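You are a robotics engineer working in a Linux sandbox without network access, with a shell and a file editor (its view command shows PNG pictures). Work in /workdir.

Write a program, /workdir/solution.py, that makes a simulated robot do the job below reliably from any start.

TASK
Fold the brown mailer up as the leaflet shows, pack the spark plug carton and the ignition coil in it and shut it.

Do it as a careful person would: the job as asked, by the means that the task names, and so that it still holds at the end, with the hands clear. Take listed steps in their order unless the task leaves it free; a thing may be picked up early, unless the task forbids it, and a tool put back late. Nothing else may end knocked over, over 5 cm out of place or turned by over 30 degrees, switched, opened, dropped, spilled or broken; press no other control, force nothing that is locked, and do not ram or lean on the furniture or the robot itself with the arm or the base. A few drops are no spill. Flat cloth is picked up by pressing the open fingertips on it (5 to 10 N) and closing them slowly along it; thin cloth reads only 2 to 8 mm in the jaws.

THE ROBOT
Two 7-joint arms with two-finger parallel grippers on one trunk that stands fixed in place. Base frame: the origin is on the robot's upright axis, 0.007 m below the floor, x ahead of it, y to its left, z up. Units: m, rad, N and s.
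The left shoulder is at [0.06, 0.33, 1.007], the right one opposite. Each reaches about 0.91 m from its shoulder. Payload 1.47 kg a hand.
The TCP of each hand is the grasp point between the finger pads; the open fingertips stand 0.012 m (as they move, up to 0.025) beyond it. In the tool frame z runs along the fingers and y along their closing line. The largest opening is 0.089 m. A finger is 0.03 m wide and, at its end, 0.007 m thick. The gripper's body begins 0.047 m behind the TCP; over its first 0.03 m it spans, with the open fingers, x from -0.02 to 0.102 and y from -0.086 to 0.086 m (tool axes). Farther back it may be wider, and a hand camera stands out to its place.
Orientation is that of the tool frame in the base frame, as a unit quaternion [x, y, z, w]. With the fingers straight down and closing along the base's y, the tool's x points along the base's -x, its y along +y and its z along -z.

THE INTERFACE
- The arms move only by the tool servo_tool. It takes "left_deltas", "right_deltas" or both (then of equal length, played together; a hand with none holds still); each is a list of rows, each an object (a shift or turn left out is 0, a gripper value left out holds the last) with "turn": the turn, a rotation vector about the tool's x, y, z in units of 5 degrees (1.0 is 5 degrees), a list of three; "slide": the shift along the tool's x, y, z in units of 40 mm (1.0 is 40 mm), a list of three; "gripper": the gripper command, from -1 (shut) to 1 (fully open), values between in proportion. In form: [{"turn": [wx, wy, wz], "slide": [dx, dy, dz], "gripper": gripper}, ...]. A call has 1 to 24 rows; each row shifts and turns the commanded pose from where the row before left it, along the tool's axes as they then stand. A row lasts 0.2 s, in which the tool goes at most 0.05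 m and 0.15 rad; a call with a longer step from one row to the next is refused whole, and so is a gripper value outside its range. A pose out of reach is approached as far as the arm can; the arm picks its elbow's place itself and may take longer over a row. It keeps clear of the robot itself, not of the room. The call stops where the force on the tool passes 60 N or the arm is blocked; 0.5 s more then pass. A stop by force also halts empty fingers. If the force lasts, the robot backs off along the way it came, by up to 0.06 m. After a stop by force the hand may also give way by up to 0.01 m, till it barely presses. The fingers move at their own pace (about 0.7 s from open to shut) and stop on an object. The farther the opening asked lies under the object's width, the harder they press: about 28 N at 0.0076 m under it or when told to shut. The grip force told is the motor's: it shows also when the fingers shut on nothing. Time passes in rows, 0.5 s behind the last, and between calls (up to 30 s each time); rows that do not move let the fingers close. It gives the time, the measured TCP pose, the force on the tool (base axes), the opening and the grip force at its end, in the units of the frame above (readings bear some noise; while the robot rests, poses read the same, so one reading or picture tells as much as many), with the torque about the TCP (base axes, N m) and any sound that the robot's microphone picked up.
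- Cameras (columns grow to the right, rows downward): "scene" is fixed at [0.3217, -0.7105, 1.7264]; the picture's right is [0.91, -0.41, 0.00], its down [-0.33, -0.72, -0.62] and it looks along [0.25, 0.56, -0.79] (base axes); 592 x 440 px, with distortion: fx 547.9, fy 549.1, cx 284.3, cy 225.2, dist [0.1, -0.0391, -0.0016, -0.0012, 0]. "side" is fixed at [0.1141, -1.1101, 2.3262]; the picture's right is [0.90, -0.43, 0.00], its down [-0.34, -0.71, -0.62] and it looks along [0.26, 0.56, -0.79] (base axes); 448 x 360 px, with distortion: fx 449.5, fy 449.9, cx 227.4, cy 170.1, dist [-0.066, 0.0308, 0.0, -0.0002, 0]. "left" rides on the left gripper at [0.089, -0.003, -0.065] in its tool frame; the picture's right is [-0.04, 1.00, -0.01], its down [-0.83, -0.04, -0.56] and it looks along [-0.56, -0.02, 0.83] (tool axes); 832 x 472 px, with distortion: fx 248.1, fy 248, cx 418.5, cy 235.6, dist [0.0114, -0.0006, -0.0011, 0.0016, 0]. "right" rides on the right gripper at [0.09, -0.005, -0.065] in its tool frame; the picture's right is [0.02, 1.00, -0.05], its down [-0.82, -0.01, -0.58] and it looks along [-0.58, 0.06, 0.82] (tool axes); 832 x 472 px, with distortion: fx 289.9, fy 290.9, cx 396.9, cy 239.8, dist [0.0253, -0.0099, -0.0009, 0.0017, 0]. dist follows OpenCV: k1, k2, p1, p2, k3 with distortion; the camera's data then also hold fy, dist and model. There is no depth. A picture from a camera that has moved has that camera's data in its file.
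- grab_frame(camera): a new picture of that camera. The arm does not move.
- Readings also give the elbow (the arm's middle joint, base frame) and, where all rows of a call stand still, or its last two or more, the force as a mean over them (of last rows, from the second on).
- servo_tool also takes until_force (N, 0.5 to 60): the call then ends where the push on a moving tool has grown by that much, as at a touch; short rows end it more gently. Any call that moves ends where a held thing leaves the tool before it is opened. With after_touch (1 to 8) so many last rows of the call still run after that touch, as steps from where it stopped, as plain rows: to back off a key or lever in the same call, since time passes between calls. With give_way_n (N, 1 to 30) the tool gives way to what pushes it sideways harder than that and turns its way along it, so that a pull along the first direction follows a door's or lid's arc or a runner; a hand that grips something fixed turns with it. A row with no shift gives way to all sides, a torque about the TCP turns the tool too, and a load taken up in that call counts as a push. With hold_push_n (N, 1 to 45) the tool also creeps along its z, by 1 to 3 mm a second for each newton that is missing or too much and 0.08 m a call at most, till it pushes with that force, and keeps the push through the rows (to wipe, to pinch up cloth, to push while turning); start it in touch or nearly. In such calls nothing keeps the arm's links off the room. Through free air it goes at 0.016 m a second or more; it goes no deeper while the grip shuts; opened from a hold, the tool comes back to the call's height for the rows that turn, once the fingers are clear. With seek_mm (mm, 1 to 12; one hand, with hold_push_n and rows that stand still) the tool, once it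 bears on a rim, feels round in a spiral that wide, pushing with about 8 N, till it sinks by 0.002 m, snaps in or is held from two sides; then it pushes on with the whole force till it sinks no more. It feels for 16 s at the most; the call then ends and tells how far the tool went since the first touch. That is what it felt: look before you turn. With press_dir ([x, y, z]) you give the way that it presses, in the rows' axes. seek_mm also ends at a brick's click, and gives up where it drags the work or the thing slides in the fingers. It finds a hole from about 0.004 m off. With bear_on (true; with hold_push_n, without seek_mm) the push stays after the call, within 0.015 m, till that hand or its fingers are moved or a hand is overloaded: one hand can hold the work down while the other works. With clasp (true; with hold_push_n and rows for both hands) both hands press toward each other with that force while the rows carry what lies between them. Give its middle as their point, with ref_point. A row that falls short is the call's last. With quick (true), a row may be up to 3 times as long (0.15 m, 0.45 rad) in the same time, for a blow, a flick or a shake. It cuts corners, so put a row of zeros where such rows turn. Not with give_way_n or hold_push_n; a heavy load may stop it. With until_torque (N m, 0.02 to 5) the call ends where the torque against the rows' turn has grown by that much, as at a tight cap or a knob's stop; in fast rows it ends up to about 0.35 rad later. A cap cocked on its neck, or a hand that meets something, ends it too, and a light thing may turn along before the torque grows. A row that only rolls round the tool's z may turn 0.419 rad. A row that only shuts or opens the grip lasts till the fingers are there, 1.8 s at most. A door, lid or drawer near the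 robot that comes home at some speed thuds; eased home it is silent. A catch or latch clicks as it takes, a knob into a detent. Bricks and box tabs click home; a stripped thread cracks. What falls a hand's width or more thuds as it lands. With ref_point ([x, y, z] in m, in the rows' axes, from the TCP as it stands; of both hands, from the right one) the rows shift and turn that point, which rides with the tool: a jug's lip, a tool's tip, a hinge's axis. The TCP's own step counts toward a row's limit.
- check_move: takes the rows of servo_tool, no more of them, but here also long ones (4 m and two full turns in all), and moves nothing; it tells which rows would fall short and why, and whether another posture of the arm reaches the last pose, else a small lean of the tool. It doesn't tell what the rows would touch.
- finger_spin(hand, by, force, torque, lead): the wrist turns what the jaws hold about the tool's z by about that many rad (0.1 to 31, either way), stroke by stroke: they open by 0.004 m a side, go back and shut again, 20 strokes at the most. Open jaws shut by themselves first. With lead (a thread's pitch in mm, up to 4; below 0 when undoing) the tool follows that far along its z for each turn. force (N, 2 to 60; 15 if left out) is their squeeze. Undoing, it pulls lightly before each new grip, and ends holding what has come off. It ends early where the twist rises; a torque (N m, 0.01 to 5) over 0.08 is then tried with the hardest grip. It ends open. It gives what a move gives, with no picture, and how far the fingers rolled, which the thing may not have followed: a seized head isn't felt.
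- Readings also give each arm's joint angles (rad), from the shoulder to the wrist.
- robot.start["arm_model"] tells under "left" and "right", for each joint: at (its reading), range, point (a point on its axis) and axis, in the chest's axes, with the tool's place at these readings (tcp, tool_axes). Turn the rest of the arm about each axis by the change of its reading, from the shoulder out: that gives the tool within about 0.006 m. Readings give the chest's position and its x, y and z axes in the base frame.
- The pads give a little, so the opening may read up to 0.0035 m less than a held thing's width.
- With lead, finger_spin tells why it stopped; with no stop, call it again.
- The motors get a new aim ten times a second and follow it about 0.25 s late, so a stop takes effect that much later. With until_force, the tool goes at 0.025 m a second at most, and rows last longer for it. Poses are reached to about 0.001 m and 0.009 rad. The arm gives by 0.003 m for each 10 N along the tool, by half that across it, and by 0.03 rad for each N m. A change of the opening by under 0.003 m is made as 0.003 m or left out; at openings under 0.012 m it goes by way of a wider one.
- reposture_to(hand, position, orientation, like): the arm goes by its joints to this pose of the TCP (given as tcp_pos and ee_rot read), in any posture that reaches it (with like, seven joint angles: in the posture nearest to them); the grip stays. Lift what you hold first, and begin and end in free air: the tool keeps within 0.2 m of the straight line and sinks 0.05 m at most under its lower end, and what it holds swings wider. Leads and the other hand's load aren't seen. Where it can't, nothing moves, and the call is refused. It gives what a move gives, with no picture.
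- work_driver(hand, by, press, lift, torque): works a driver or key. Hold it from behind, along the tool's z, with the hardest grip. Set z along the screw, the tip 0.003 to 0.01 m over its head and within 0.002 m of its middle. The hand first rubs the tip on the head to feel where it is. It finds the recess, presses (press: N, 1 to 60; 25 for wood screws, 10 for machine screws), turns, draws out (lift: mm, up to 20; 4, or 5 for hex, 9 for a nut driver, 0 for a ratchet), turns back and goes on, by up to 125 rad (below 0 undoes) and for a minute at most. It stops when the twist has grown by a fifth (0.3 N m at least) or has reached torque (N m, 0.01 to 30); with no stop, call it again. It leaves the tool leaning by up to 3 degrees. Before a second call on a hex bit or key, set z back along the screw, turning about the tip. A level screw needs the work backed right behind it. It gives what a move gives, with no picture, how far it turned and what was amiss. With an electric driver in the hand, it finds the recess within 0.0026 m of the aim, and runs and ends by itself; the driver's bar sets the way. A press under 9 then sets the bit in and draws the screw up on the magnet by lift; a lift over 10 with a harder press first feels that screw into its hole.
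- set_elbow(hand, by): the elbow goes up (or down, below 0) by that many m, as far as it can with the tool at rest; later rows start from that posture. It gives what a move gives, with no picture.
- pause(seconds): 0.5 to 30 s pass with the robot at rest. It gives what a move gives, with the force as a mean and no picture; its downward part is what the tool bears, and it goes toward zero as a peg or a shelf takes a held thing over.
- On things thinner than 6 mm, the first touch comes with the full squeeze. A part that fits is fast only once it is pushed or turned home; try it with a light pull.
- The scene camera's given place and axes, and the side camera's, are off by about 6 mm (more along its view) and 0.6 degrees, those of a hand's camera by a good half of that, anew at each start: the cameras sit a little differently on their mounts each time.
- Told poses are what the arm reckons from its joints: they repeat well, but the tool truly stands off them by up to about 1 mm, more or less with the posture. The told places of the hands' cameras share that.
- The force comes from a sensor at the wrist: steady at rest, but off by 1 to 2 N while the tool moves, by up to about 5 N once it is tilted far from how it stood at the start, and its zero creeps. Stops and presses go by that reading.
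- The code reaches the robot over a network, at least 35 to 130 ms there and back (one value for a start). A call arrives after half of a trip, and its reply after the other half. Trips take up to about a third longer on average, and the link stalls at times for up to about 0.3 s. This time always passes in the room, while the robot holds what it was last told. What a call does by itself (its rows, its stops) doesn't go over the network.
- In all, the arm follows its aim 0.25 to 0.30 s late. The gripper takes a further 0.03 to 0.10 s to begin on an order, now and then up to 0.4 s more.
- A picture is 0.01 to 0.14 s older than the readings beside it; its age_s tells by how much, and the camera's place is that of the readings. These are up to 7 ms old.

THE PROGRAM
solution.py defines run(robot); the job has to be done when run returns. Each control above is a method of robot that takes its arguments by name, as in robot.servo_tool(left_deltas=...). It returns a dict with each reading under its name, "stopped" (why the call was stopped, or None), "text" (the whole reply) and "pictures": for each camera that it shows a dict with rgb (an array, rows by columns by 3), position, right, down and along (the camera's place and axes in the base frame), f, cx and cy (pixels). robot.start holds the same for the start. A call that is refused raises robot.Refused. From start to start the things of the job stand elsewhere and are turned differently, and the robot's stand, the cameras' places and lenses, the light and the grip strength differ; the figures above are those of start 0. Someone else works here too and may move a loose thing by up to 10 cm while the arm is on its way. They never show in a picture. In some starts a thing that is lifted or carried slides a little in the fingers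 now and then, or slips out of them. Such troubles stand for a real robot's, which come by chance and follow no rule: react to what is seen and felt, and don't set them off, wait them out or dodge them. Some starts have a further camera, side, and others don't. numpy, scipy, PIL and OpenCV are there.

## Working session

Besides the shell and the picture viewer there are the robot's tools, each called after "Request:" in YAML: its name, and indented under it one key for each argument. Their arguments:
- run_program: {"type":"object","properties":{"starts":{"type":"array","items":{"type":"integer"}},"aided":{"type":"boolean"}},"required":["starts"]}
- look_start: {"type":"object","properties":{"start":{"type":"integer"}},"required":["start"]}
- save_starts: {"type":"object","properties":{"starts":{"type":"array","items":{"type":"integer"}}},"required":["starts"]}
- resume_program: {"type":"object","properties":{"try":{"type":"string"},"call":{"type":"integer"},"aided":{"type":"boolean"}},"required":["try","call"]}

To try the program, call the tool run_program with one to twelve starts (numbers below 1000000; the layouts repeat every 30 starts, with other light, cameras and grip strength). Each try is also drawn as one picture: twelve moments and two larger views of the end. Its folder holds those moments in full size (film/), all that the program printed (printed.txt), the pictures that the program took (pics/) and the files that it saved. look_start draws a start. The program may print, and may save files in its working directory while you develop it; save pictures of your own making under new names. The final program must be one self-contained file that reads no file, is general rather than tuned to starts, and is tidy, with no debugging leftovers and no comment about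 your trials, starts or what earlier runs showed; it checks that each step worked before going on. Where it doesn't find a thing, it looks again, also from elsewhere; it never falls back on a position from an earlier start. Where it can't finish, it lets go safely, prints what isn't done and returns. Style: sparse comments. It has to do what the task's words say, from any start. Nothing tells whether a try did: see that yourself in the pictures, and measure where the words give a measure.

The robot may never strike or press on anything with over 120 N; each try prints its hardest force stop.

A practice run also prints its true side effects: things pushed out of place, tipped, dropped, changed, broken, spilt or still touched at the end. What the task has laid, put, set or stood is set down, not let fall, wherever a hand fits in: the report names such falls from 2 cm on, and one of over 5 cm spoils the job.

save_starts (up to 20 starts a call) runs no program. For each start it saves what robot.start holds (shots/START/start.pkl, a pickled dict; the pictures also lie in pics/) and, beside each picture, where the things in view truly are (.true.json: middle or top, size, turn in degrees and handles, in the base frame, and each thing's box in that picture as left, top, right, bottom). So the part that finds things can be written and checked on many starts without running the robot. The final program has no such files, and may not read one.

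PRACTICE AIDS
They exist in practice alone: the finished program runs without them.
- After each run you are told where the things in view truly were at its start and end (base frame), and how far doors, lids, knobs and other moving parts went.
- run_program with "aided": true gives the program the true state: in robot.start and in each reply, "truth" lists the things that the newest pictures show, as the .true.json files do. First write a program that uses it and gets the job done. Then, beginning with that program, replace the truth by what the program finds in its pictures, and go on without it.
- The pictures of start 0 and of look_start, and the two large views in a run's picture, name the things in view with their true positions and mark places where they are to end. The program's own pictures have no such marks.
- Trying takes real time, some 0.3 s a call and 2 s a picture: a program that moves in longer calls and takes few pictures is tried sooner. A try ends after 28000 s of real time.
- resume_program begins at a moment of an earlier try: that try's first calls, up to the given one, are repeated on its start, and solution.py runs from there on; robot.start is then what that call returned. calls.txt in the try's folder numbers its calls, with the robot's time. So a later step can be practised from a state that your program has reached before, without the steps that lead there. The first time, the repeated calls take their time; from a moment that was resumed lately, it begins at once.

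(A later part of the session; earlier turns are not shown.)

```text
truly, at the end (base frame, m): brown mailer middle [0.551, 0.005, 0.743], turned -86.0 degrees; spark plug carton middle [0.555, 0.036, 0.757], turned 4.0 degrees; ignition coil middle [0.559, -0.022, 0.755], turned 4.0 degrees; brown mailer right wall top middle [0.556, -0.082, 0.797], turned to 93.5 degrees (shut 90.0, open 0.0); brown mailer left wall top middle [0.545, 0.091, 0.797], turned to 93.5 degrees (shut 90.0, open 0.0); brown mailer right lid wing middle [0.555, -0.075, 0.775], turned to 88.9 degrees (shut 90.0, open 0.0); brown mailer left lid wing middle [0.545, 0.085, 0.775], turned to 88.9 degrees (shut 90.0, open 0.0); brown mailer right outer wall middle [0.556, -0.085, 0.771], turned to 89.5 degrees (shut 90.0, open 0.0); brown mailer left outer wall middle [0.545, 0.094, 0.771], turned to 89.5 degrees (shut 90.0, open 0.0); brown mailer right front ear middle [0.524, -0.084, 0.769], turned to 89.5 degrees (shut 90.0, open 0.0); brown mailer right inner wall middle [0.556, -0.079, 0.77], turned to 85.7 degrees (shut 90.0, open 0.0); brown mailer left inner wall middle [0.545, 0.088, 0.77], turned to 85.8 degrees (shut 90.0, open 0.0); brown mailer right back ear middle [0.587, -0.08, 0.768], turned to 89.5 degrees (shut 90.0, open 0.0); brown mailer left back ear middle [0.576, 0.093, 0.768], turned to 89.5 degrees (shut 90.0, open 0.0); brown mailer lid middle [0.551, 0.005, 0.795], turned to 91.0 degrees (shut 90.0, open 0.0); brown mailer front wall middle [0.494, 0.001, 0.77], turned to 89.2 degrees (shut 90.0, open 0.0)
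truly, parts that move: brown mailer right front ear turns from 90 (shut) to 0 (open) degrees: -0 at the start, -33.3 to 150.5 on the way, 89.5 at the end; brown mailer left inner wall turns from 90 (shut) to 0 (open) degrees: 0 at the start, 0 to 109.1 on the way, 85.8 at the end; brown mailer left wall top turns from 90 (shut) to 0 (open) degrees: 0 at the start, -0.3 to 99.7 on the way, 93.5 at the end; brown mailer right wall top turns from 90 (shut) to 0 (open) degrees: 0 at the start, -0.1 to 101.2 on the way, 93.5 at the end; brown mailer right inner wall turns from 90 (shut) to 0 (open) degrees: 0 at the start, -0.1 to 108.5 on the way, 85.7 at the end; brown mailer right outer wall turns from 90 (shut) to 0 (open) degrees: -0 at the start, -0 to 90.4 on the way, 89.5 at the end; brown mailer left back ear turns from 90 (shut) to 0 (open) degrees: 0 at the start, -30.9 to 141.3 on the way, 89.5 at the end; brown mailer front wall turns from 90 (shut) to 0 (open) degrees: 0 at the start, -0.1 to 149.3 on the way, 89.2 at the end
crease the back wall: a move was stopped: stopped in row 3 (right hand): the held thing left the tool; the commanded pose is now the measured one
The mailer is folded, packed and shut.

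start 189: the program ran to its end; ended at 866 s after 507 calls; force stops 0; side effects: none; picture: runs/067_start189/film.png
truly, at the start (base frame, m): brown mailer middle [0.536, 0.008, 0.751], turned -115.0 degrees; spark plug carton middle [0.518, 0.395, 0.764], turned 115.0 degrees; brown mailer inside top [0.54, 0.006, 0.752], turned -115.0 degrees; ignition coil middle [0.554, -0.251, 0.761], turned -119.0 degrees; brown mailer right inner wall middle [0.46, -0.152, 0.751], turned to 0.0 degrees (shut 90.0, open 0.0); brown mailer right wall top middle [0.473, -0.125, 0.751], turned to 0.0 degrees (shut 90.0, open 0.0); brown mailer right outer wall middle [0.486, -0.098, 0.751], turned to -0.0 degrees (shut 90.0, open 0.0); brown mailer right front ear middle [0.414, -0.058, 0.751], turned to -0.0 degrees (shut 90.0, open 0.0); brown mailer right back ear middle [0.563, -0.128, 0.751], turned to 0.0 degrees (shut 90.0, open 0.0); brown mailer left front ear middle [0.51, 0.143, 0.751], turned to -0.0 degrees (shut 90.0, open 0.0); brown mailer front wall middle [0.461, 0.043, 0.751], turned to 0.0 degrees (shut 90.0, open 0.0); brown mailer right lid wing middle [0.644, -0.154, 0.751], turned to 0.0 degrees (shut 90.0, open 0.0); brown mailer left wall top middle [0.6, 0.14, 0.751], turned to 0.0 degrees (shut 90.0, open 0.0); brown mailer left inner wall middle [0.612, 0.167, 0.751], turned to 0.0 degrees (shut 90.0, open 0.0); brown mailer left outer wall middle [0.587, 0.113, 0.751], turned to -0.0 degrees (shut 90.0, open 0.0); brown mailer back wall middle [0.612, -0.028, 0.751], turned to -0.0 degrees (shut 90.0, open 0.0)
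truly, at the end (base frame, m): brown mailer middle [0.55, 0.046, 0.751], turned -87.0 degrees; spark plug carton middle [0.553, 0.077, 0.766], turned -176.0 degrees; brown mailer inside top [0.554, 0.046, 0.752], turned -87.0 degrees; ignition coil middle [0.558, 0.02, 0.764], turned 4.0 degrees; brown mailer right wall top middle [0.555, -0.041, 0.805], turned to 93.5 degrees (shut 90.0, open 0.0); brown mailer left wall top middle [0.545, 0.133, 0.805], turned to 93.5 degrees (shut 90.0, open 0.0); brown mailer right lid wing middle [0.554, -0.034, 0.783], turned to 88.9 degrees (shut 90.0, open 0.0); brown mailer left lid wing middle [0.545, 0.126, 0.783], turned to 90.5 degrees (shut 90.0, open 0.0); brown mailer right outer wall middle [0.555, -0.043, 0.778], turned to 89.5 degrees (shut 90.0, open 0.0); brown mailer right front ear middle [0.523, -0.042, 0.777], turned to 89.5 degrees (shut 90.0, open 0.0); brown mailer left outer wall middle [0.545, 0.136, 0.778], turned to 89.5 degrees (shut 90.0, open 0.0); brown mailer right inner wall middle [0.555, -0.037, 0.778], turned to 85.8 degrees (shut 90.0, open 0.0); brown mailer left front ear middle [0.513, 0.131, 0.777], turned to 89.5 degrees (shut 90.0, open 0.0); brown mailer left inner wall middle [0.545, 0.13, 0.778], turned to 85.7 degrees (shut 90.0, open 0.0); brown mailer left back ear middle [0.576, 0.135, 0.776], turned to 89.5 degrees (shut 90.0, open 0.0); brown mailer lid middle [0.55, 0.046, 0.803], turned to 91.1 degrees (shut 90.0, open 0.0)
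truly, parts that move: brown mailer right inner wall turns from 90 (shut) to 0 (open) degrees: 0 at the start, 0 to 107.9 on the way, 85.8 at the end; brown mailer right wall top turns from 90 (shut) to 0 (open) degrees: 0 at the start, 0 to 101 on the way, 93.5 at the end; brown mailer right outer wall turns from 90 (shut) to 0 (open) degrees: -0 at the start, -0 to 90.5 on the way, 89.5 at the end; brown mailer right front ear turns from 90 (shut) to 0 (open) degrees: -0 at the start, -21.9 to 149.9 on the way, 89.5 at the end; brown mailer right back ear turns from 90 (shut) to 0 (open) degrees: 0 at the start, -29.6 to 139.9 on the way, 89.5 at the end; brown mailer left front ear turns from 90 (shut) to 0 (open) degrees: -0 at the start, -21.9 to 152.7 on the way, 89.5 at the end; brown mailer front wall turns from 90 (shut) to 0 (open) degrees: 0 at the start, -0.1 to 145.2 on the way, 89.3 at the end; brown mailer right lid wing turns from 90 (shut) to 0 (open) degrees: 0 at the start, 0 to 150.8 on the way, 88.9 at the end
The mailer is folded, packed and shut.

start 191: the program ran to its end; ended at 852 s after 489 calls; force stops 0; side effects: none; picture: runs/067_start191/film.png
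truly, at the start (base frame, m): brown mailer middle [0.613, -0.083, 0.748], turned -50.0 degrees; spark plug carton middle [0.546, 0.182, 0.76], turned 0.0 degrees; brown mailer inside top [0.616, -0.081, 0.749], turned -50.0 degrees; ignition coil middle [0.489, -0.368, 0.757], turned 55.0 degrees; brown mailer left inner wall middle [0.499, 0.052, 0.748], turned to 0.0 degrees (shut 90.0, open 0.0); brown mailer right front ear middle [0.623, -0.221, 0.748], turned to -0.0 degrees (shut 90.0, open 0.0); brown mailer left wall top middle [0.518, 0.029, 0.748], turned to 0.0 degrees (shut 90.0, open 0.0); brown mailer front wall middle [0.55, -0.137, 0.748], turned to 0.0 degrees (shut 90.0, open 0.0); brown mailer left outer wall middle [0.538, 0.006, 0.748], turned to -0.0 degrees (shut 90.0, open 0.0); brown mailer left back ear middle [0.604, 0.055, 0.748], turned to 0.0 degrees (shut 90.0, open 0.0); brown mailer left front ear middle [0.479, -0.051, 0.748], turned to -0.0 degrees (shut 90.0, open 0.0); brown mailer right outer wall middle [0.689, -0.173, 0.748], turned to -0.0 degrees (shut 90.0, open 0.0); brown mailer right wall top middle [0.708, -0.195, 0.748], turned to 0.0 degrees (shut 90.0, open 0.0); brown mailer left lid wing middle [0.676, 0.101, 0.748], turned to 0.0 degrees (shut 90.0, open 0.0); brown mailer right inner wall middle [0.727, -0.218, 0.748], turned to 0.0 degrees (shut 90.0, open 0.0); brown mailer back wall middle [0.677, -0.029, 0.748], turned to -0.0 degrees (shut 90.0, open 0.0)
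truly, at the end (base frame, m): brown mailer middle [0.551, -0.092, 0.748], turned -94.0 degrees; spark plug carton middle [0.56, -0.063, 0.762], turned 176.0 degrees; brown mailer inside top [0.555, -0.093, 0.749], turned -94.0 degrees; ignition coil middle [0.555, -0.12, 0.759], turned 176.0 degrees; brown mailer left wall top middle [0.558, -0.006, 0.802], turned to 93.4 degrees (shut 90.0, open 0.0); brown mailer right wall top middle [0.544, -0.179, 0.802], turned to 93.6 degrees (shut 90.0, open 0.0); brown mailer left lid wing middle [0.557, -0.013, 0.78], turned to 88.9 degrees (shut 90.0, open 0.0); brown mailer right lid wing middle [0.544, -0.172, 0.78], turned to 89.8 degrees (shut 90.0, open 0.0); brown mailer left outer wall middle [0.558, -0.003, 0.775], turned to 89.5 degrees (shut 90.0, open 0.0); brown mailer left front ear middle [0.526, -0.003, 0.774], turned to 89.5 degrees (shut 90.0, open 0.0); brown mailer right outer wall middle [0.544, -0.182, 0.775], turned to 89.5 degrees (shut 90.0, open 0.0); brown mailer left inner wall middle [0.557, -0.009, 0.775], turned to 85.8 degrees (shut 90.0, open 0.0); brown mailer right front ear middle [0.512, -0.177, 0.774], turned to 89.5 degrees (shut 90.0, open 0.0); brown mailer right inner wall middle [0.544, -0.176, 0.775], turned to 85.7 degrees (shut 90.0, open 0.0); brown mailer left back ear middle [0.589, -0.008, 0.773], turned to 89.5 degrees (shut 90.0, open 0.0); brown mailer right back ear middle [0.575, -0.181, 0.773], turned to 89.5 degrees (shut 90.0, open 0.0)
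truly, parts that move: brown mailer left inner wall turns from 90 (shut) to 0 (open) degrees: 0 at the start, 0 to 108.6 on the way, 85.8 at the end; brown mailer right front ear turns from 90 (shut) to 0 (open) degrees: -0 at the start, -36.9 to 151.4 on the way, 89.5 at the end; brown mailer left wall top turns from 90 (shut) to 0 (open) degrees: 0 at the start, -0.2 to 100.1 on the way, 93.4 at the end; brown mailer front wall turns from 90 (shut) to 0 (open) degrees: 0 at the start, -0.1 to 150.1 on the way, 89.2 at the end; brown mailer left outer wall turns from 90 (shut) to 0 (open) degrees: -0 at the start, -0 to 90.5 on the way, 89.5 at the end; brown mailer left back ear turns from 90 (shut) to 0 (open) degrees: 0 at the start, -39.9 to 140.7 on the way, 89.5 at the end; brown mailer left front ear turns from 90 (shut) to 0 (open) degrees: -0 at the start, -36.9 to 149.8 on the way, 89.5 at the end; brown mailer right outer wall turns from 90 (shut) to 0 (open) degrees: -0 at the start, -0.1 to 90.4 on the way, 89.5 at the end
The mailer is folded, packed and shut.

start 192: the program ran to its end; ended at 803 s after 448 calls; force stops 0; side effects: none; picture: runs/067_start192/film.png
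truly, at the start (base frame, m): brown mailer middle [0.568, -0.137, 0.748], turned -71.0 degrees; spark plug carton middle [0.516, 0.196, 0.76], turned 141.0 degrees; brown mailer inside top [0.572, -0.135, 0.749], turned -71.0 degrees; ignition coil middle [0.675, -0.449, 0.757], turned 144.0 degrees; brown mailer left front ear middle [0.455, -0.057, 0.748], turned to -0.0 degrees (shut 90.0, open 0.0); brown mailer left inner wall middle [0.512, 0.031, 0.748], turned to 0.0 degrees (shut 90.0, open 0.0); brown mailer left wall top middle [0.521, 0.003, 0.748], turned to 0.0 degrees (shut 90.0, open 0.0); brown mailer left outer wall middle [0.531, -0.026, 0.748], turned to -0.0 degrees (shut 90.0, open 0.0); brown mailer left back ear middle [0.611, -0.005, 0.748], turned to 0.0 degrees (shut 90.0, open 0.0); brown mailer front wall middle [0.489, -0.163, 0.748], turned to 0.0 degrees (shut 90.0, open 0.0); brown mailer back wall middle [0.647, -0.11, 0.748], turned to -0.0 degrees (shut 90.0, open 0.0)
truly, at the end (base frame, m): brown mailer middle [0.55, -0.105, 0.748], turned -96.0 degrees; spark plug carton middle [0.555, -0.075, 0.763], turned -5.0 degrees; brown mailer inside top [0.554, -0.105, 0.749], turned -96.0 degrees; ignition coil middle [0.557, -0.134, 0.76], turned -5.0 degrees; brown mailer left wall top middle [0.558, -0.018, 0.802], turned to 93.5 degrees (shut 90.0, open 0.0); brown mailer right wall top middle [0.541, -0.191, 0.802], turned to 93.5 degrees (shut 90.0, open 0.0); brown mailer left lid wing middle [0.557, -0.025, 0.78], turned to 88.9 degrees (shut 90.0, open 0.0); brown mailer left outer wall middle [0.559, -0.015, 0.775], turned to 89.5 degrees (shut 90.0, open 0.0); brown mailer right lid wing middle [0.541, -0.184,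 0.78], turned to 89.2 degrees (shut 90.0, open 0.0); brown mailer left front ear middle [0.527, -0.015, 0.774], turned to 89.5 degrees (shut 90.0, open 0.0); brown mailer left inner wall middle [0.558, -0.022, 0.775], turned to 85.8 degrees (shut 90.0, open 0.0); brown mailer right outer wall middle [0.541, -0.194, 0.775], turned to 89.5 degrees (shut 90.0, open 0.0); brown mailer right front ear middle [0.509, -0.188, 0.774], turned to 89.5 degrees (shut 90.0, open 0.0); brown mailer right inner wall middle [0.541, -0.188, 0.775], turned to 85.7 degrees (shut 90.0, open 0.0); brown mailer left back ear middle [0.589, -0.021, 0.773], turned to 89.5 degrees (shut 90.0, open 0.0); brown mailer right back ear middle [0.572, -0.194, 0.773], turned to 89.5 degrees (shut 90.0, open 0.0)
truly, parts that move: brown mailer left front ear turns from 90 (shut) to 0 (open) degrees: -0 at the start, -25.9 to 151.7 on the way, 89.5 at the end; brown mailer left inner wall turns from 90 (shut) to 0 (open) degrees: 0 at the start, 0 to 108.3 on the way, 85.8 at the end; brown mailer left wall top turns from 90 (shut) to 0 (open) degrees: 0 at the start, -0.2 to 100.7 on the way, 93.5 at the end; brown mailer left outer wall turns from 90 (shut) to 0 (open) degrees: -0 at the start, -0 to 90.5 on the way, 89.5 at the end; brown mailer left back ear turns from 90 (shut) to 0 (open) degrees: 0 at the start, -32.3 to 141.9 on the way, 89.5 at the end; brown mailer front wall turns from 90 (shut) to 0 (open) degrees: 0 at the start, -0.7 to 146.6 on the way, 89.3 at the end; brown mailer back wall turns from 90 (shut) to 0 (open) degrees: -0 at the start, -0 to 151.7 on the way, 91.1 at the end; brown mailer right outer wall turns from 90 (shut) to 0 (open) degrees: -0 at the start, -0 to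 90.4 on the way, 89.5 at the end
The mailer is folded, packed and shut.

start 195: the program ran to its end; ended at 941 s after 552 calls; force stops 0; side effects: none; picture: runs/067_start195/film.png
truly, at the start (base frame, m): brown mailer middle [0.599, -0.129, 0.743], turned -54.0 degrees; spark plug carton middle [0.612, 0.18, 0.753], turned 10.0 degrees; brown mailer inside top [0.602, -0.127, 0.744], turned -54.0 degrees; ignition coil middle [0.507, -0.298, 0.753], turned -93.0 degrees; brown mailer left inner wall middle [0.495, 0.014, 0.743], turned to 0.0 degrees (shut 90.0, open 0.0); brown mailer front wall middle [0.532, -0.178, 0.743], turned to 0.0 degrees (shut 90.0, open 0.0); brown mailer left wall top middle [0.512, -0.01, 0.743], turned to 0.0 degrees (shut 90.0, open 0.0); brown mailer left front ear middle [0.467, -0.088, 0.743], turned to -0.0 degrees (shut 90.0, open 0.0); brown mailer left outer wall middle [0.53, -0.035, 0.743], turned to -0.0 degrees (shut 90.0, open 0.0); brown mailer left back ear middle [0.599, 0.009, 0.743], turned to 0.0 degrees (shut 90.0, open 0.0); brown mailer right front ear middle [0.598, -0.267, 0.743], turned to -0.0 degrees (shut 90.0, open 0.0); brown mailer left lid wing middle [0.675, 0.05, 0.743], turned to 0.0 degrees (shut 90.0, open 0.0); brown mailer right outer wall middle [0.668, -0.224, 0.743], turned to -0.0 degrees (shut 90.0, open 0.0); brown mailer back wall middle [0.666, -0.08, 0.743], turned to -0.0 degrees (shut 90.0, open 0.0); brown mailer right wall top middle [0.685, -0.248, 0.743], turned to 0.0 degrees (shut 90.0, open 0.0); brown mailer lid middle [0.733, -0.031, 0.743], turned to -0.0 degrees (shut 90.0, open 0.0)
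truly, at the end (base frame, m): brown mailer middle [0.554, -0.083, 0.743], turned -91.0 degrees; spark plug carton middle [0.562, -0.053, 0.756], turned 179.0 degrees; brown mailer inside top [0.558, -0.084, 0.744], turned -91.0 degrees; ignition coil middle [0.556, -0.111, 0.755], turned -1.0 degrees; brown mailer left wall top middle [0.555, 0.004, 0.797], turned to 93.4 degrees (shut 90.0, open 0.0); brown mailer right wall top middle [0.552, -0.17, 0.797], turned to 93.5 degrees (shut 90.0, open 0.0); brown mailer left lid wing middle [0.555, -0.004, 0.775], turned to 92.0 degrees (shut 90.0, open 0.0); brown mailer left outer wall middle [0.555, 0.006, 0.77], turned to 89.5 degrees (shut 90.0, open 0.0); brown mailer left front ear middle [0.523, 0.004, 0.769], turned to 89.5 degrees (shut 90.0, open 0.0); brown mailer right lid wing middle [0.552, -0.164, 0.775], turned to 88.9 degrees (shut 90.0, open 0.0); brown mailer left inner wall middle [0.555, 0.0, 0.77], turned to 85.8 degrees (shut 90.0, open 0.0); brown mailer right outer wall middle [0.552, -0.173, 0.77], turned to 89.5 degrees (shut 90.0, open 0.0); brown mailer right front ear middle [0.52, -0.17, 0.769], turned to 89.5 degrees (shut 90.0, open 0.0); brown mailer right inner wall middle [0.552, -0.167, 0.77], turned to 85.8 degrees (shut 90.0, open 0.0); brown mailer left back ear middle [0.586, 0.003, 0.768], turned to 89.5 degrees (shut 90.0, open 0.0); brown mailer right back ear middle [0.583, -0.171, 0.768], turned to 89.5 degrees (shut 90.0, open 0.0)
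truly, parts that move: brown mailer left inner wall turns from 90 (shut) to 0 (open) degrees: 0 at the start, 0 to 108.5 on the way, 85.8 at the end; brown mailer front wall turns from 90 (shut) to 0 (open) degrees: 0 at the start, -5.5 to 147.8 on the way, 89.3 at the end; brown mailer left wall top turns from 90 (shut) to 0 (open) degrees: 0 at the start, -0.2 to 100.8 on the way, 93.4 at the end; brown mailer left front ear turns from 90 (shut) to 0 (open) degrees: -0 at the start, -27.7 to 149.6 on the way, 89.5 at the end; brown mailer left outer wall turns from 90 (shut) to 0 (open) degrees: -0 at the start, -0 to 90.5 on the way, 89.5 at the end; brown mailer left back ear turns from 90 (shut) to 0 (open) degrees: 0 at the start, -42.9 to 141.5 on the way, 89.5 at the end; brown mailer right front ear turns from 90 (shut) to 0 (open) degrees: -0 at the start, -27.7 to 150.9 on the way, 89.5 at the end; brown mailer left lid wing turns from 90 (shut) to 0 (open) degrees: 0 at the start, 0 to 156.3 on the way, 92 at the end
crease the back wall: a move was stopped: stopped in row 5 (left hand): the held thing left the tool; the commanded pose is now the measured one
pack the coil: a move was stopped: stopped in row 6 (right hand): the held thing left the tool; the commanded pose is now the measured one
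The mailer is folded, packed and shut.

start 197: the program ran to its end; ended at 834 s after 485 calls; force stops 0; side effects: none; picture: runs/067_start197/film.png
truly, at the start (base frame, m): brown mailer middle [0.605, -0.068, 0.737], turned -71.0 degrees; spark plug carton middle [0.613, -0.384, 0.748], turned -32.0 degrees; brown mailer inside top [0.608, -0.067, 0.739], turned -71.0 degrees; ignition coil middle [0.652, 0.299, 0.748], turned -39.0 degrees; brown mailer left inner wall middle [0.548, 0.099, 0.737], turned to 0.0 degrees (shut 90.0, open 0.0); brown mailer left front ear middle [0.491, 0.011, 0.737], turned to -0.0 degrees (shut 90.0, open 0.0); brown mailer left wall top middle [0.558, 0.071, 0.737], turned to 0.0 degrees (shut 90.0, open 0.0); brown mailer left outer wall middle [0.567, 0.043, 0.737], turned to -0.0 degrees (shut 90.0, open 0.0); brown mailer left back ear middle [0.647, 0.063, 0.737], turned to 0.0 degrees (shut 90.0, open 0.0); brown mailer right front ear middle [0.562, -0.2, 0.737], turned to -0.0 degrees (shut 90.0, open 0.0); brown mailer front wall middle [0.526, -0.095, 0.737], turned to 0.0 degrees (shut 90.0, open 0.0); brown mailer right inner wall middle [0.661, -0.236, 0.737], turned to 0.0 degrees (shut 90.0, open 0.0); brown mailer right wall top middle [0.652, -0.208, 0.737], turned to 0.0 degrees (shut 90.0, open 0.0); brown mailer right outer wall middle [0.642, -0.179, 0.737], turned to -0.0 degrees (shut 90.0, open 0.0); brown mailer left lid wing middle [0.731, 0.08, 0.737], turned to 0.0 degrees (shut 90.0, open 0.0); brown mailer back wall middle [0.684, -0.042, 0.737], turned to -0.0 degrees (shut 90.0, open 0.0)
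truly, at the end (base frame, m): brown mailer middle [0.557, -0.005, 0.737], turned -95.0 degrees; spark plug carton middle [0.561, -0.035, 0.751], turned 175.0 degrees; brown mailer inside top [0.561, -0.005, 0.739], turned -95.0 degrees; ignition coil middle [0.562, 0.021, 0.75], turned -4.0 degrees; brown mailer left wall top middle [0.564, 0.082, 0.792], turned to 93.5 degrees (shut 90.0, open 0.0); brown mailer right wall top middle [0.549, -0.091, 0.792], turned to 93.6 degrees (shut 90.0, open 0.0); brown mailer left lid wing middle [0.563, 0.075, 0.77], turned to 89.3 degrees (shut 90.0, open 0.0); brown mailer left outer wall middle [0.564, 0.085, 0.765], turned to 89.5 degrees (shut 90.0, open 0.0); brown mailer right lid wing middle [0.549, -0.085, 0.77], turned to 88.9 degrees (shut 90.0, open 0.0); brown mailer left front ear middle [0.532, 0.085, 0.764], turned to 89.5 degrees (shut 90.0, open 0.0); brown mailer left inner wall middle [0.564, 0.079, 0.765], turned to 85.7 degrees (shut 90.0, open 0.0); brown mailer right outer wall middle [0.549, -0.094, 0.765], turned to 89.5 degrees (shut 90.0, open 0.0); brown mailer right front ear middle [0.517, -0.088, 0.764], turned to 89.5 degrees (shut 90.0, open 0.0); brown mailer right inner wall middle [0.549, -0.088, 0.765], turned to 85.7 degrees (shut 90.0, open 0.0); brown mailer left back ear middle [0.595, 0.079, 0.763], turned to 89.5 degrees (shut 90.0, open 0.0); brown mailer right back ear middle [0.58, -0.094, 0.763], turned to 89.5 degrees (shut 90.0, open 0.0)
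truly, parts that move: brown mailer left inner wall turns from 90 (shut) to 0 (open) degrees: 0 at the start, 0 to 108.9 on the way, 85.7 at the end; brown mailer left front ear turns from 90 (shut) to 0 (open) degrees: -0 at the start, -32 to 151 on the way, 89.5 at the end; brown mailer left wall top turns from 90 (shut) to 0 (open) degrees: 0 at the start, -0.2 to 100 on the way, 93.5 at the end; brown mailer left outer wall turns from 90 (shut) to 0 (open) degrees: -0 at the start, -0 to 90.5 on the way, 89.5 at the end; brown mailer left back ear turns from 90 (shut) to 0 (open) degrees: 0 at the start, -38.1 to 141.8 on the way, 89.5 at the end; brown mailer right front ear turns from 90 (shut) to 0 (open) degrees: -0 at the start, -32 to 148.8 on the way, 89.5 at the end; brown mailer front wall turns from 90 (shut) to 0 (open) degrees: 0 at the start, -0.1 to 149.1 on the way, 89.1 at the end; brown mailer right inner wall turns from 90 (shut) to 0 (open) degrees: 0 at the start, 0 to 109 on the way, 85.7 at the end
fold the tuck flap: the fold stands at 15 degrees
The mailer is folded, packed and shut.

start 203: the program ran to its end; ended at 874 s after 496 calls; force stops 0; side effects: none; picture: runs/067_start203/film.png
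truly, at the start (base frame, m): brown mailer middle [0.518, 0.278, 0.746], turned -56.0 degrees; spark plug carton middle [0.343, 0.642, 0.757], turned 69.0 degrees; brown mailer inside top [0.521, 0.28, 0.747], turned -56.0 degrees; ignition coil middle [0.841, 0.071, 0.755], turned 174.0 degrees; brown mailer left inner wall middle [0.419, 0.424, 0.746], turned to 0.0 degrees (shut 90.0, open 0.0); brown mailer left wall top middle [0.436, 0.399, 0.746], turned to 0.0 degrees (shut 90.0, open 0.0); brown mailer left outer wall middle [0.452, 0.375, 0.746], turned to -0.0 degrees (shut 90.0, open 0.0); brown mailer left back ear middle [0.523, 0.416, 0.746], turned to 0.0 degrees (shut 90.0, open 0.0); brown mailer left front ear middle [0.388, 0.324, 0.746], turned to -0.0 degrees (shut 90.0, open 0.0); brown mailer left lid wing middle [0.6, 0.454, 0.746], turned to 0.0 degrees (shut 90.0, open 0.0); brown mailer back wall middle [0.587, 0.325, 0.746], turned to -0.0 degrees (shut 90.0, open 0.0); brown mailer front wall middle [0.449, 0.231, 0.746], turned to 0.0 degrees (shut 90.0, open 0.0); brown mailer lid middle [0.655, 0.371, 0.746], turned to -0.0 degrees (shut 90.0, open 0.0); brown mailer right outer wall middle [0.584, 0.181, 0.746], turned to -0.0 degrees (shut 90.0, open 0.0); brown mailer tuck flap middle [0.72, 0.415, 0.746], turned to -0.0 degrees (shut 90.0, open 0.0); brown mailer right back ear middle [0.648, 0.232, 0.746], turned to 0.0 degrees (shut 90.0, open 0.0)
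truly, at the end (base frame, m): brown mailer middle [0.59, 0.194, 0.746], turned -89.0 degrees; spark plug carton middle [0.6, 0.225, 0.759], turned -179.0 degrees; brown mailer inside top [0.594, 0.194, 0.747], turned -89.0 degrees; ignition coil middle [0.598, 0.168, 0.758], turned -179.0 degrees; brown mailer right wall top middle [0.592, 0.107, 0.8], turned to 93.6 degrees (shut 90.0, open 0.0); brown mailer left wall top middle [0.589, 0.281, 0.8], turned to 95.0 degrees (shut 90.0, open 0.0); brown mailer right lid wing middle [0.591, 0.115, 0.778], turned to 90.7 degrees (shut 90.0, open 0.0); brown mailer left lid wing middle [0.589, 0.273, 0.778], turned to 91.0 degrees (shut 90.0, open 0.0); brown mailer right outer wall middle [0.592, 0.104, 0.773], turned to 89.5 degrees (shut 90.0, open 0.0); brown mailer left outer wall middle [0.589, 0.284, 0.773], turned to 89.5 degrees (shut 90.0, open 0.0); brown mailer right front ear middle [0.56, 0.107, 0.772], turned to 89.5 degrees (shut 90.0, open 0.0); brown mailer left front ear middle [0.557, 0.28, 0.772], turned to 89.5 degrees (shut 90.0, open 0.0); brown mailer right inner wall middle [0.592, 0.11, 0.773], turned to 85.6 degrees (shut 90.0, open 0.0); brown mailer left inner wall middle [0.589, 0.278, 0.773], turned to 84.2 degrees (shut 90.0, open 0.0); brown mailer right back ear middle [0.623, 0.108, 0.771], turned to 89.5 degrees (shut 90.0, open 0.0); brown mailer left back ear middle [0.62, 0.281, 0.771], turned to 89.5 degrees (shut 90.0, open 0.0)
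truly, parts that move: brown mailer left inner wall turns from 90 (shut) to 0 (open) degrees: 0 at the start, 0 to 108.3 on the way, 84.2 at the end; brown mailer left wall top turns from 90 (shut) to 0 (open) degrees: 0 at the start, -0.2 to 100.1 on the way, 95 at the end; brown mailer left outer wall turns from 90 (shut) to 0 (open) degrees: -0 at the start, -0 to 90.5 on the way, 89.5 at the end; brown mailer left back ear turns from 90 (shut) to 0 (open) degrees: 0 at the start, -37.2 to 141.6 on the way, 89.5 at the end; brown mailer left front ear turns from 90 (shut) to 0 (open) degrees: -0 at the start, -30.2 to 150.6 on the way, 89.5 at the end; brown mailer left lid wing turns from 90 (shut) to 0 (open) degrees: 0 at the start, 0 to 155 on the way, 91 at the end; brown mailer back wall turns from 90 (shut) to 0 (open) degrees: -0 at the start, -0 to 152.3 on the way, 91.3 at the end; brown mailer front wall turns from 90 (shut) to 0 (open) degrees: 0 at the start, 0 to 148.7 on the way, 89.1 at the end
pack the carton: the carton has moved
The mailer is folded, packed and shut.

start 205: the program ran to its end; ended at 915 s after 536 calls; force stops 0; side effects: none; picture: runs/067_start205/film.png
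truly, at the start (base frame, m): brown mailer middle [0.575, -0.05, 0.749], turned -60.0 degrees; spark plug carton middle [0.554, 0.303, 0.76], turned -68.0 degrees; brown mailer inside top [0.579, -0.048, 0.75], turned -60.0 degrees; ignition coil middle [0.698, -0.261, 0.759], turned -55.0 degrees; brown mailer left inner wall middle [0.488, 0.103, 0.749], turned to 0.0 degrees (shut 90.0, open 0.0); brown mailer left wall top middle [0.503, 0.078, 0.749], turned to 0.0 degrees (shut 90.0, open 0.0); brown mailer left outer wall middle [0.517, 0.052, 0.749], turned to -0.0 degrees (shut 90.0, open 0.0); brown mailer left front ear middle [0.449, 0.006, 0.749], turned to -0.0 degrees (shut 90.0, open 0.0); brown mailer left back ear middle [0.592, 0.087, 0.749], turned to 0.0 degrees (shut 90.0, open 0.0); brown mailer left lid wing middle [0.671, 0.119, 0.749], turned to 0.0 degrees (shut 90.0, open 0.0); brown mailer front wall middle [0.503, -0.091, 0.749], turned to 0.0 degrees (shut 90.0, open 0.0); brown mailer back wall middle [0.648, -0.009, 0.749], turned to -0.0 degrees (shut 90.0, open 0.0); brown mailer lid middle [0.719, 0.032, 0.749], turned to -0.0 degrees (shut 90.0, open 0.0); brown mailer right front ear middle [0.559, -0.187, 0.749], turned to -0.0 degrees (shut 90.0, open 0.0); brown mailer tuck flap middle [0.788, 0.071, 0.749], turned to -0.0 degrees (shut 90.0, open 0.0); brown mailer right outer wall middle [0.633, -0.152, 0.749], turned to -0.0 degrees (shut 90.0, open 0.0)
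truly, at the end (base frame, m): brown mailer middle [0.55, 0.017, 0.749], turned -93.0 degrees; spark plug carton middle [0.558, 0.047, 0.763], turned -2.0 degrees; brown mailer inside top [0.554, 0.017, 0.75], turned -93.0 degrees; ignition coil middle [0.551, -0.01, 0.762], turned -3.0 degrees; brown mailer left wall top middle [0.554, 0.104, 0.803], turned to 93.4 degrees (shut 90.0, open 0.0); brown mailer right wall top middle [0.546, -0.07, 0.803], turned to 93.5 degrees (shut 90.0, open 0.0); brown mailer left lid wing middle [0.553, 0.097, 0.781], turned to 91.1 degrees (shut 90.0, open 0.0); brown mailer right lid wing middle [0.545, -0.063, 0.781], turned to 88.9 degrees (shut 90.0, open 0.0); brown mailer left outer wall middle [0.554, 0.107, 0.777], turned to 89.5 degrees (shut 90.0, open 0.0); brown mailer left front ear middle [0.522, 0.105, 0.775], turned to 89.5 degrees (shut 90.0, open 0.0); brown mailer right outer wall middle [0.546, -0.072, 0.777], turned to 89.5 degrees (shut 90.0, open 0.0); brown mailer left inner wall middle [0.554, 0.101, 0.776], turned to 85.8 degrees (shut 90.0, open 0.0); brown mailer right front ear middle [0.514, -0.068, 0.775], turned to 89.5 degrees (shut 90.0, open 0.0); brown mailer right inner wall middle [0.546, -0.066, 0.776], turned to 85.7 degrees (shut 90.0, open 0.0); brown mailer left back ear middle [0.585, 0.103, 0.774], turned to 89.5 degrees (shut 90.0, open 0.0); brown mailer right back ear middle [0.577, -0.071, 0.774], turned to 89.5 degrees (shut 90.0, open 0.0)
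truly, parts that move: brown mailer left inner wall turns from 90 (shut) to 0 (open) degrees: 0 at the start, 0 to 109.1 on the way, 85.8 at the end; brown mailer left wall top turns from 90 (shut) to 0 (open) degrees: 0 at the start, -0.2 to 99.6 on the way, 93.4 at the end; brown mailer left outer wall turns from 90 (shut) to 0 (open) degrees: -0 at the start, -0.1 to 90.5 on the way, 89.5 at the end; brown mailer left front ear turns from 90 (shut) to 0 (open) degrees: -0 at the start, -37.3 to 152.4 on the way, 89.5 at the end; brown mailer left back ear turns from 90 (shut) to 0 (open) degrees: 0 at the start, -41.9 to 140.6 on the way, 89.5 at the end; brown mailer left lid wing turns from 90 (shut) to 0 (open) degrees: 0 at the start, -0.1 to 155.3 on the way, 91.1 at the end; brown mailer front wall turns from 90 (shut) to 0 (open) degrees: 0 at the start, -0.4 to 150.2 on the way, 89.1 at the end; brown mailer back wall turns from 90 (shut) to 0 (open) degrees: -0 at the start, -0 to 153.2 on the way, 91.3 at the end
pack the carton: the carton has moved
The mailer is folded, packed and shut.

start 208: the program ran to its end; ended at 862 s after 495 calls; force stops 0; side effects: none; picture: runs/067_start208/film.png
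truly, at the start (base frame, m): brown mailer middle [0.425, -0.021, 0.748], turned -170.0 degrees; spark plug carton middle [0.392, -0.326, 0.76], turned 21.0 degrees; brown mailer inside top [0.425, -0.025, 0.75], turned -170.0 degrees; ignition coil middle [0.605, 0.235, 0.757], turned 46.0 degrees; brown mailer right lid wing middle [0.356, -0.203, 0.748], turned to 0.0 degrees (shut 90.0, open 0.0); brown mailer front wall middle [0.41, 0.061, 0.748], turned to 0.0 degrees (shut 90.0, open 0.0); brown mailer tuck flap middle [0.468, -0.262, 0.748], turned to -0.0 degrees (shut 90.0, open 0.0); brown mailer lid middle [0.454, -0.184, 0.748], turned to -0.0 degrees (shut 90.0, open 0.0); brown mailer left front ear middle [0.52, 0.079, 0.748], turned to -0.0 degrees (shut 90.0, open 0.0); brown mailer right back ear middle [0.33, -0.122, 0.748], turned to 0.0 degrees (shut 90.0, open 0.0); brown mailer back wall middle [0.44, -0.103, 0.748], turned to -0.0 degrees (shut 90.0, open 0.0); brown mailer right front ear middle [0.301, 0.04, 0.748], turned to -0.0 degrees (shut 90.0, open 0.0); brown mailer left lid wing middle [0.553, -0.168, 0.748], turned to 0.0 degrees (shut 90.0, open 0.0); brown mailer left outer wall middle [0.54, 0.0, 0.748], turned to -0.0 degrees (shut 90.0, open 0.0); brown mailer left wall top middle [0.569, 0.005, 0.748], turned to 0.0 degrees (shut 90.0, open 0.0); brown mailer left inner wall middle [0.599, 0.01, 0.748], turned to 0.0 degrees (shut 90.0, open 0.0)
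truly, at the end (base frame, m): brown mailer middle [0.486, 0.004, 0.748], turned -90.0 degrees; spark plug carton middle [0.494, -0.025, 0.763], turned -180.0 degrees; brown mailer inside top [0.49, 0.004, 0.75], turned -90.0 degrees; ignition coil middle [0.493, 0.03, 0.76], turned -179.0 degrees; brown mailer right wall top middle [0.486, -0.083, 0.803], turned to 93.5 degrees (shut 90.0, open 0.0); brown mailer left wall top middle [0.485, 0.091, 0.803], turned to 93.4 degrees (shut 90.0, open 0.0); brown mailer right lid wing middle [0.486, -0.075, 0.781], turned to 90.0 degrees (shut 90.0, open 0.0); brown mailer left lid wing middle [0.484, 0.083, 0.781], turned to 92.1 degrees (shut 90.0, open 0.0); brown mailer right outer wall middle [0.486, -0.085, 0.776], turned to 89.5 degrees (shut 90.0, open 0.0); brown mailer left outer wall middle [0.485, 0.094, 0.776], turned to 89.5 degrees (shut 90.0, open 0.0); brown mailer right front ear middle [0.454, -0.083, 0.774], turned to 89.5 degrees (shut 90.0, open 0.0); brown mailer right inner wall middle [0.486, -0.079, 0.776], turned to 85.7 degrees (shut 90.0, open 0.0); brown mailer left front ear middle [0.453, 0.091, 0.774], turned to 89.5 degrees (shut 90.0, open 0.0); brown mailer left inner wall middle [0.485, 0.088, 0.776], turned to 85.8 degrees (shut 90.0, open 0.0); brown mailer right back ear middle [0.517, -0.082, 0.774], turned to 89.5 degrees (shut 90.0, open 0.0); brown mailer left back ear middle [0.516, 0.091, 0.774], turned to 89.5 degrees (shut 90.0, open 0.0)
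truly, parts that move: brown mailer right lid wing turns from 90 (shut) to 0 (open) degrees: 0 at the start, 0 to 153.3 on the way, 90 at the end; brown mailer front wall turns from 90 (shut) to 0 (open) degrees: 0 at the start, -0.1 to 150 on the way, 89.3 at the end; brown mailer tuck flap turns from 90 (shut) to 0 (open) degrees: -0 at the start, -0 to 116.8 on the way, 88.4 at the end; brown mailer lid turns from 90 (shut) to 0 (open) degrees: -0 at the start, -4.9 to 91.1 on the way, 91.1 at the end; brown mailer left front ear turns from 90 (shut) to 0 (open) degrees: -0 at the start, -36.3 to 150.7 on the way, 89.5 at the end; brown mailer right back ear turns from 90 (shut) to 0 (open) degrees: 0 at the start, -47 to 138.5 on the way, 89.5 at the end; brown mailer back wall turns from 90 (shut) to 0 (open) degrees: -0 at the start, -0 to 155 on the way, 91.2 at the end; brown mailer right front ear turns from 90 (shut) to 0 (open) degrees: -0 at the start, -36.3 to 150.9 on the way, 89.5 at the end
The mailer is folded, packed and shut.

start 209: the program ran to its end; ended at 794 s after 463 calls; force stops 0; side effects: none; picture: runs/067_start209/film.png
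truly, at the start (base frame, m): brown mailer middle [0.597, -0.024, 0.74], turned -151.0 degrees; spark plug carton middle [0.687, -0.374, 0.751], turned -3.0 degrees; brown mailer inside top [0.598, -0.028, 0.741], turned -151.0 degrees; ignition coil middle [0.588, 0.223, 0.749], turned -57.0 degrees; brown mailer right lid wing middle [0.59, -0.219, 0.74], turned to 0.0 degrees (shut 90.0, open 0.0); brown mailer right back ear middle [0.539, -0.15, 0.74], turned to 0.0 degrees (shut 90.0, open 0.0); brown mailer lid middle [0.677, -0.169, 0.74], turned to -0.0 degrees (shut 90.0, open 0.0); brown mailer back wall middle [0.637, -0.098, 0.74], turned to -0.0 degrees (shut 90.0, open 0.0); brown mailer right wall top middle [0.468, -0.096, 0.74], turned to -0.0 degrees (shut 90.0, open 0.0); brown mailer right outer wall middle [0.494, -0.081, 0.74], turned to -0.0 degrees (shut 90.0, open 0.0); brown mailer right inner wall middle [0.442, -0.11, 0.74], turned to -0.0 degrees (shut 90.0, open 0.0); brown mailer tuck flap middle [0.715, -0.238, 0.74], turned to -0.0 degrees (shut 90.0, open 0.0); brown mailer left lid wing middle [0.765, -0.122, 0.74], turned to 0.0 degrees (shut 90.0, open 0.0); brown mailer right front ear middle [0.459, -0.006, 0.74], turned to -0.0 degrees (shut 90.0, open 0.0); brown mailer left back ear middle [0.734, -0.042, 0.74], turned to 0.0 degrees (shut 90.0, open 0.0); brown mailer front wall middle [0.556, 0.048, 0.74], turned to 0.0 degrees (shut 90.0, open 0.0)
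truly, at the end (base frame, m): brown mailer middle [0.553, -0.053, 0.74], turned -91.0 degrees; spark plug carton middle [0.562, -0.084, 0.754], turned 179.0 degrees; ignition coil middle [0.561, -0.027, 0.751], turned 0.0 degrees; brown mailer left wall top middle [0.555, 0.034, 0.794], turned to 93.4 degrees (shut 90.0, open 0.0); brown mailer right wall top middle [0.552, -0.14, 0.794], turned to 93.5 degrees (shut 90.0, open 0.0); brown mailer left lid wing middle [0.554, 0.027, 0.772], turned to 88.9 degrees (shut 90.0, open 0.0); brown mailer right lid wing middle [0.552, -0.133, 0.772], turned to 91.8 degrees (shut 90.0, open 0.0); brown mailer left outer wall middle [0.555, 0.036, 0.767], turned to 89.5 degrees (shut 90.0, open 0.0); brown mailer left front ear middle [0.523, 0.034, 0.766], turned to 89.5 degrees (shut 90.0, open 0.0); brown mailer right outer wall middle [0.552, -0.143, 0.767], turned to 89.5 degrees (shut 90.0, open 0.0); brown mailer left inner wall middle [0.555, 0.03, 0.767], turned to 85.8 degrees (shut 90.0, open 0.0); brown mailer right inner wall middle [0.552, -0.137, 0.767], turned to 85.7 degrees (shut 90.0, open 0.0); brown mailer left back ear middle [0.586, 0.033, 0.765], turned to 89.5 degrees (shut 90.0, open 0.0); brown mailer right back ear middle [0.584, -0.141, 0.765], turned to 89.5 degrees (shut 90.0, open 0.0); brown mailer lid middle [0.554, -0.053, 0.792], turned to 91.5 degrees (shut 90.0, open 0.0); brown mailer front wall middle [0.497, -0.053, 0.767], turned to 89.3 degrees (shut 90.0, open 0.0)
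truly, parts that move: brown mailer right lid wing turns from 90 (shut) to 0 (open) degrees: 0 at the start, 0 to 156.5 on the way, 91.8 at the end; brown mailer right back ear turns from 90 (shut) to 0 (open) degrees: 0 at the start, -36.3 to 139.3 on the way, 89.5 at the end; brown mailer lid turns from 90 (shut) to 0 (open) degrees: -0 at the start, -5.1 to 91.5 on the way, 91.5 at the end; brown mailer back wall turns from 90 (shut) to 0 (open) degrees: -0 at the start, -0 to 152 on the way, 90.8 at the end; brown mailer right wall top turns from 90 (shut) to 0 (open) degrees: -0 at the start, -0 to 101 on the way, 93.5 at the end; brown mailer right outer wall turns from 90 (shut) to 0 (open) degrees: -0 at the start, -0 to 90.5 on the way, 89.5 at the end; brown mailer right inner wall turns from 90 (shut) to 0 (open) degrees: -0 at the start, -0 to 109.2 on the way, 85.7 at the end; brown mailer tuck flap turns from 90 (shut) to 0 (open) degrees: -0 at the start, -0 to 118.7 on the way, 88 at the end
The mailer is folded, packed and shut.
```

```bash
cd /workdir && wc -l solution.py && python3 t_end.py 067 -8,-7 && cp /tmp/m.png /tmp/m_a.png && python3 t_end.py 067 -2,-1 && cp /tmp/m.png /tmp/m_b.png; cat t_end.py; ls
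```

```text
1514 solution.py
from lib import *
ims=[]
for d in sorted(glob.glob('runs/%s_*'%sys.argv[1])):
    fs=sorted(glob.glob(d+'/pics/*.png'),key=lambda f:int(os.path.basename(f).split('_')[0]))
    for k in map(int,sys.argv[2].split(',')):
        im=cv2.imread(fs[k])[20:240,290:540]; im=cv2.convertScaleAbs(im,alpha=110/im.mean())
        cv2.putText(im,d[-3:],(4,16),0,.6,(0,255,0),2); ims.append(im)
sheet('/tmp/m.png',ims,6)
__pycache__
cam.py
dev
dev_049
dev_051
dev_053
dev_054
dev_063
dev_064
dev_065
ed.py
final.py
geo.py
last.sh
layouts.pkl
lg.py
lib.py
ll.sh
mk.py
mont.py
pics
pics.py
pics2.py
plan_view.py
runs
shots
solution.py
solution_064.py
start0
summ.py
t_aside.py
t_end.py
t_find.py
t_flat.py
t_ik.py
t_in.py
t_items.py
t_k23.py
t_kin.py
t_leaf.py
t_lid.py
t_look.py
t_map.py
t_meas.py
t_plan.py
t_sharp.py
t_surv.py
t_tab.py
t_warm.py
tr.sh
```

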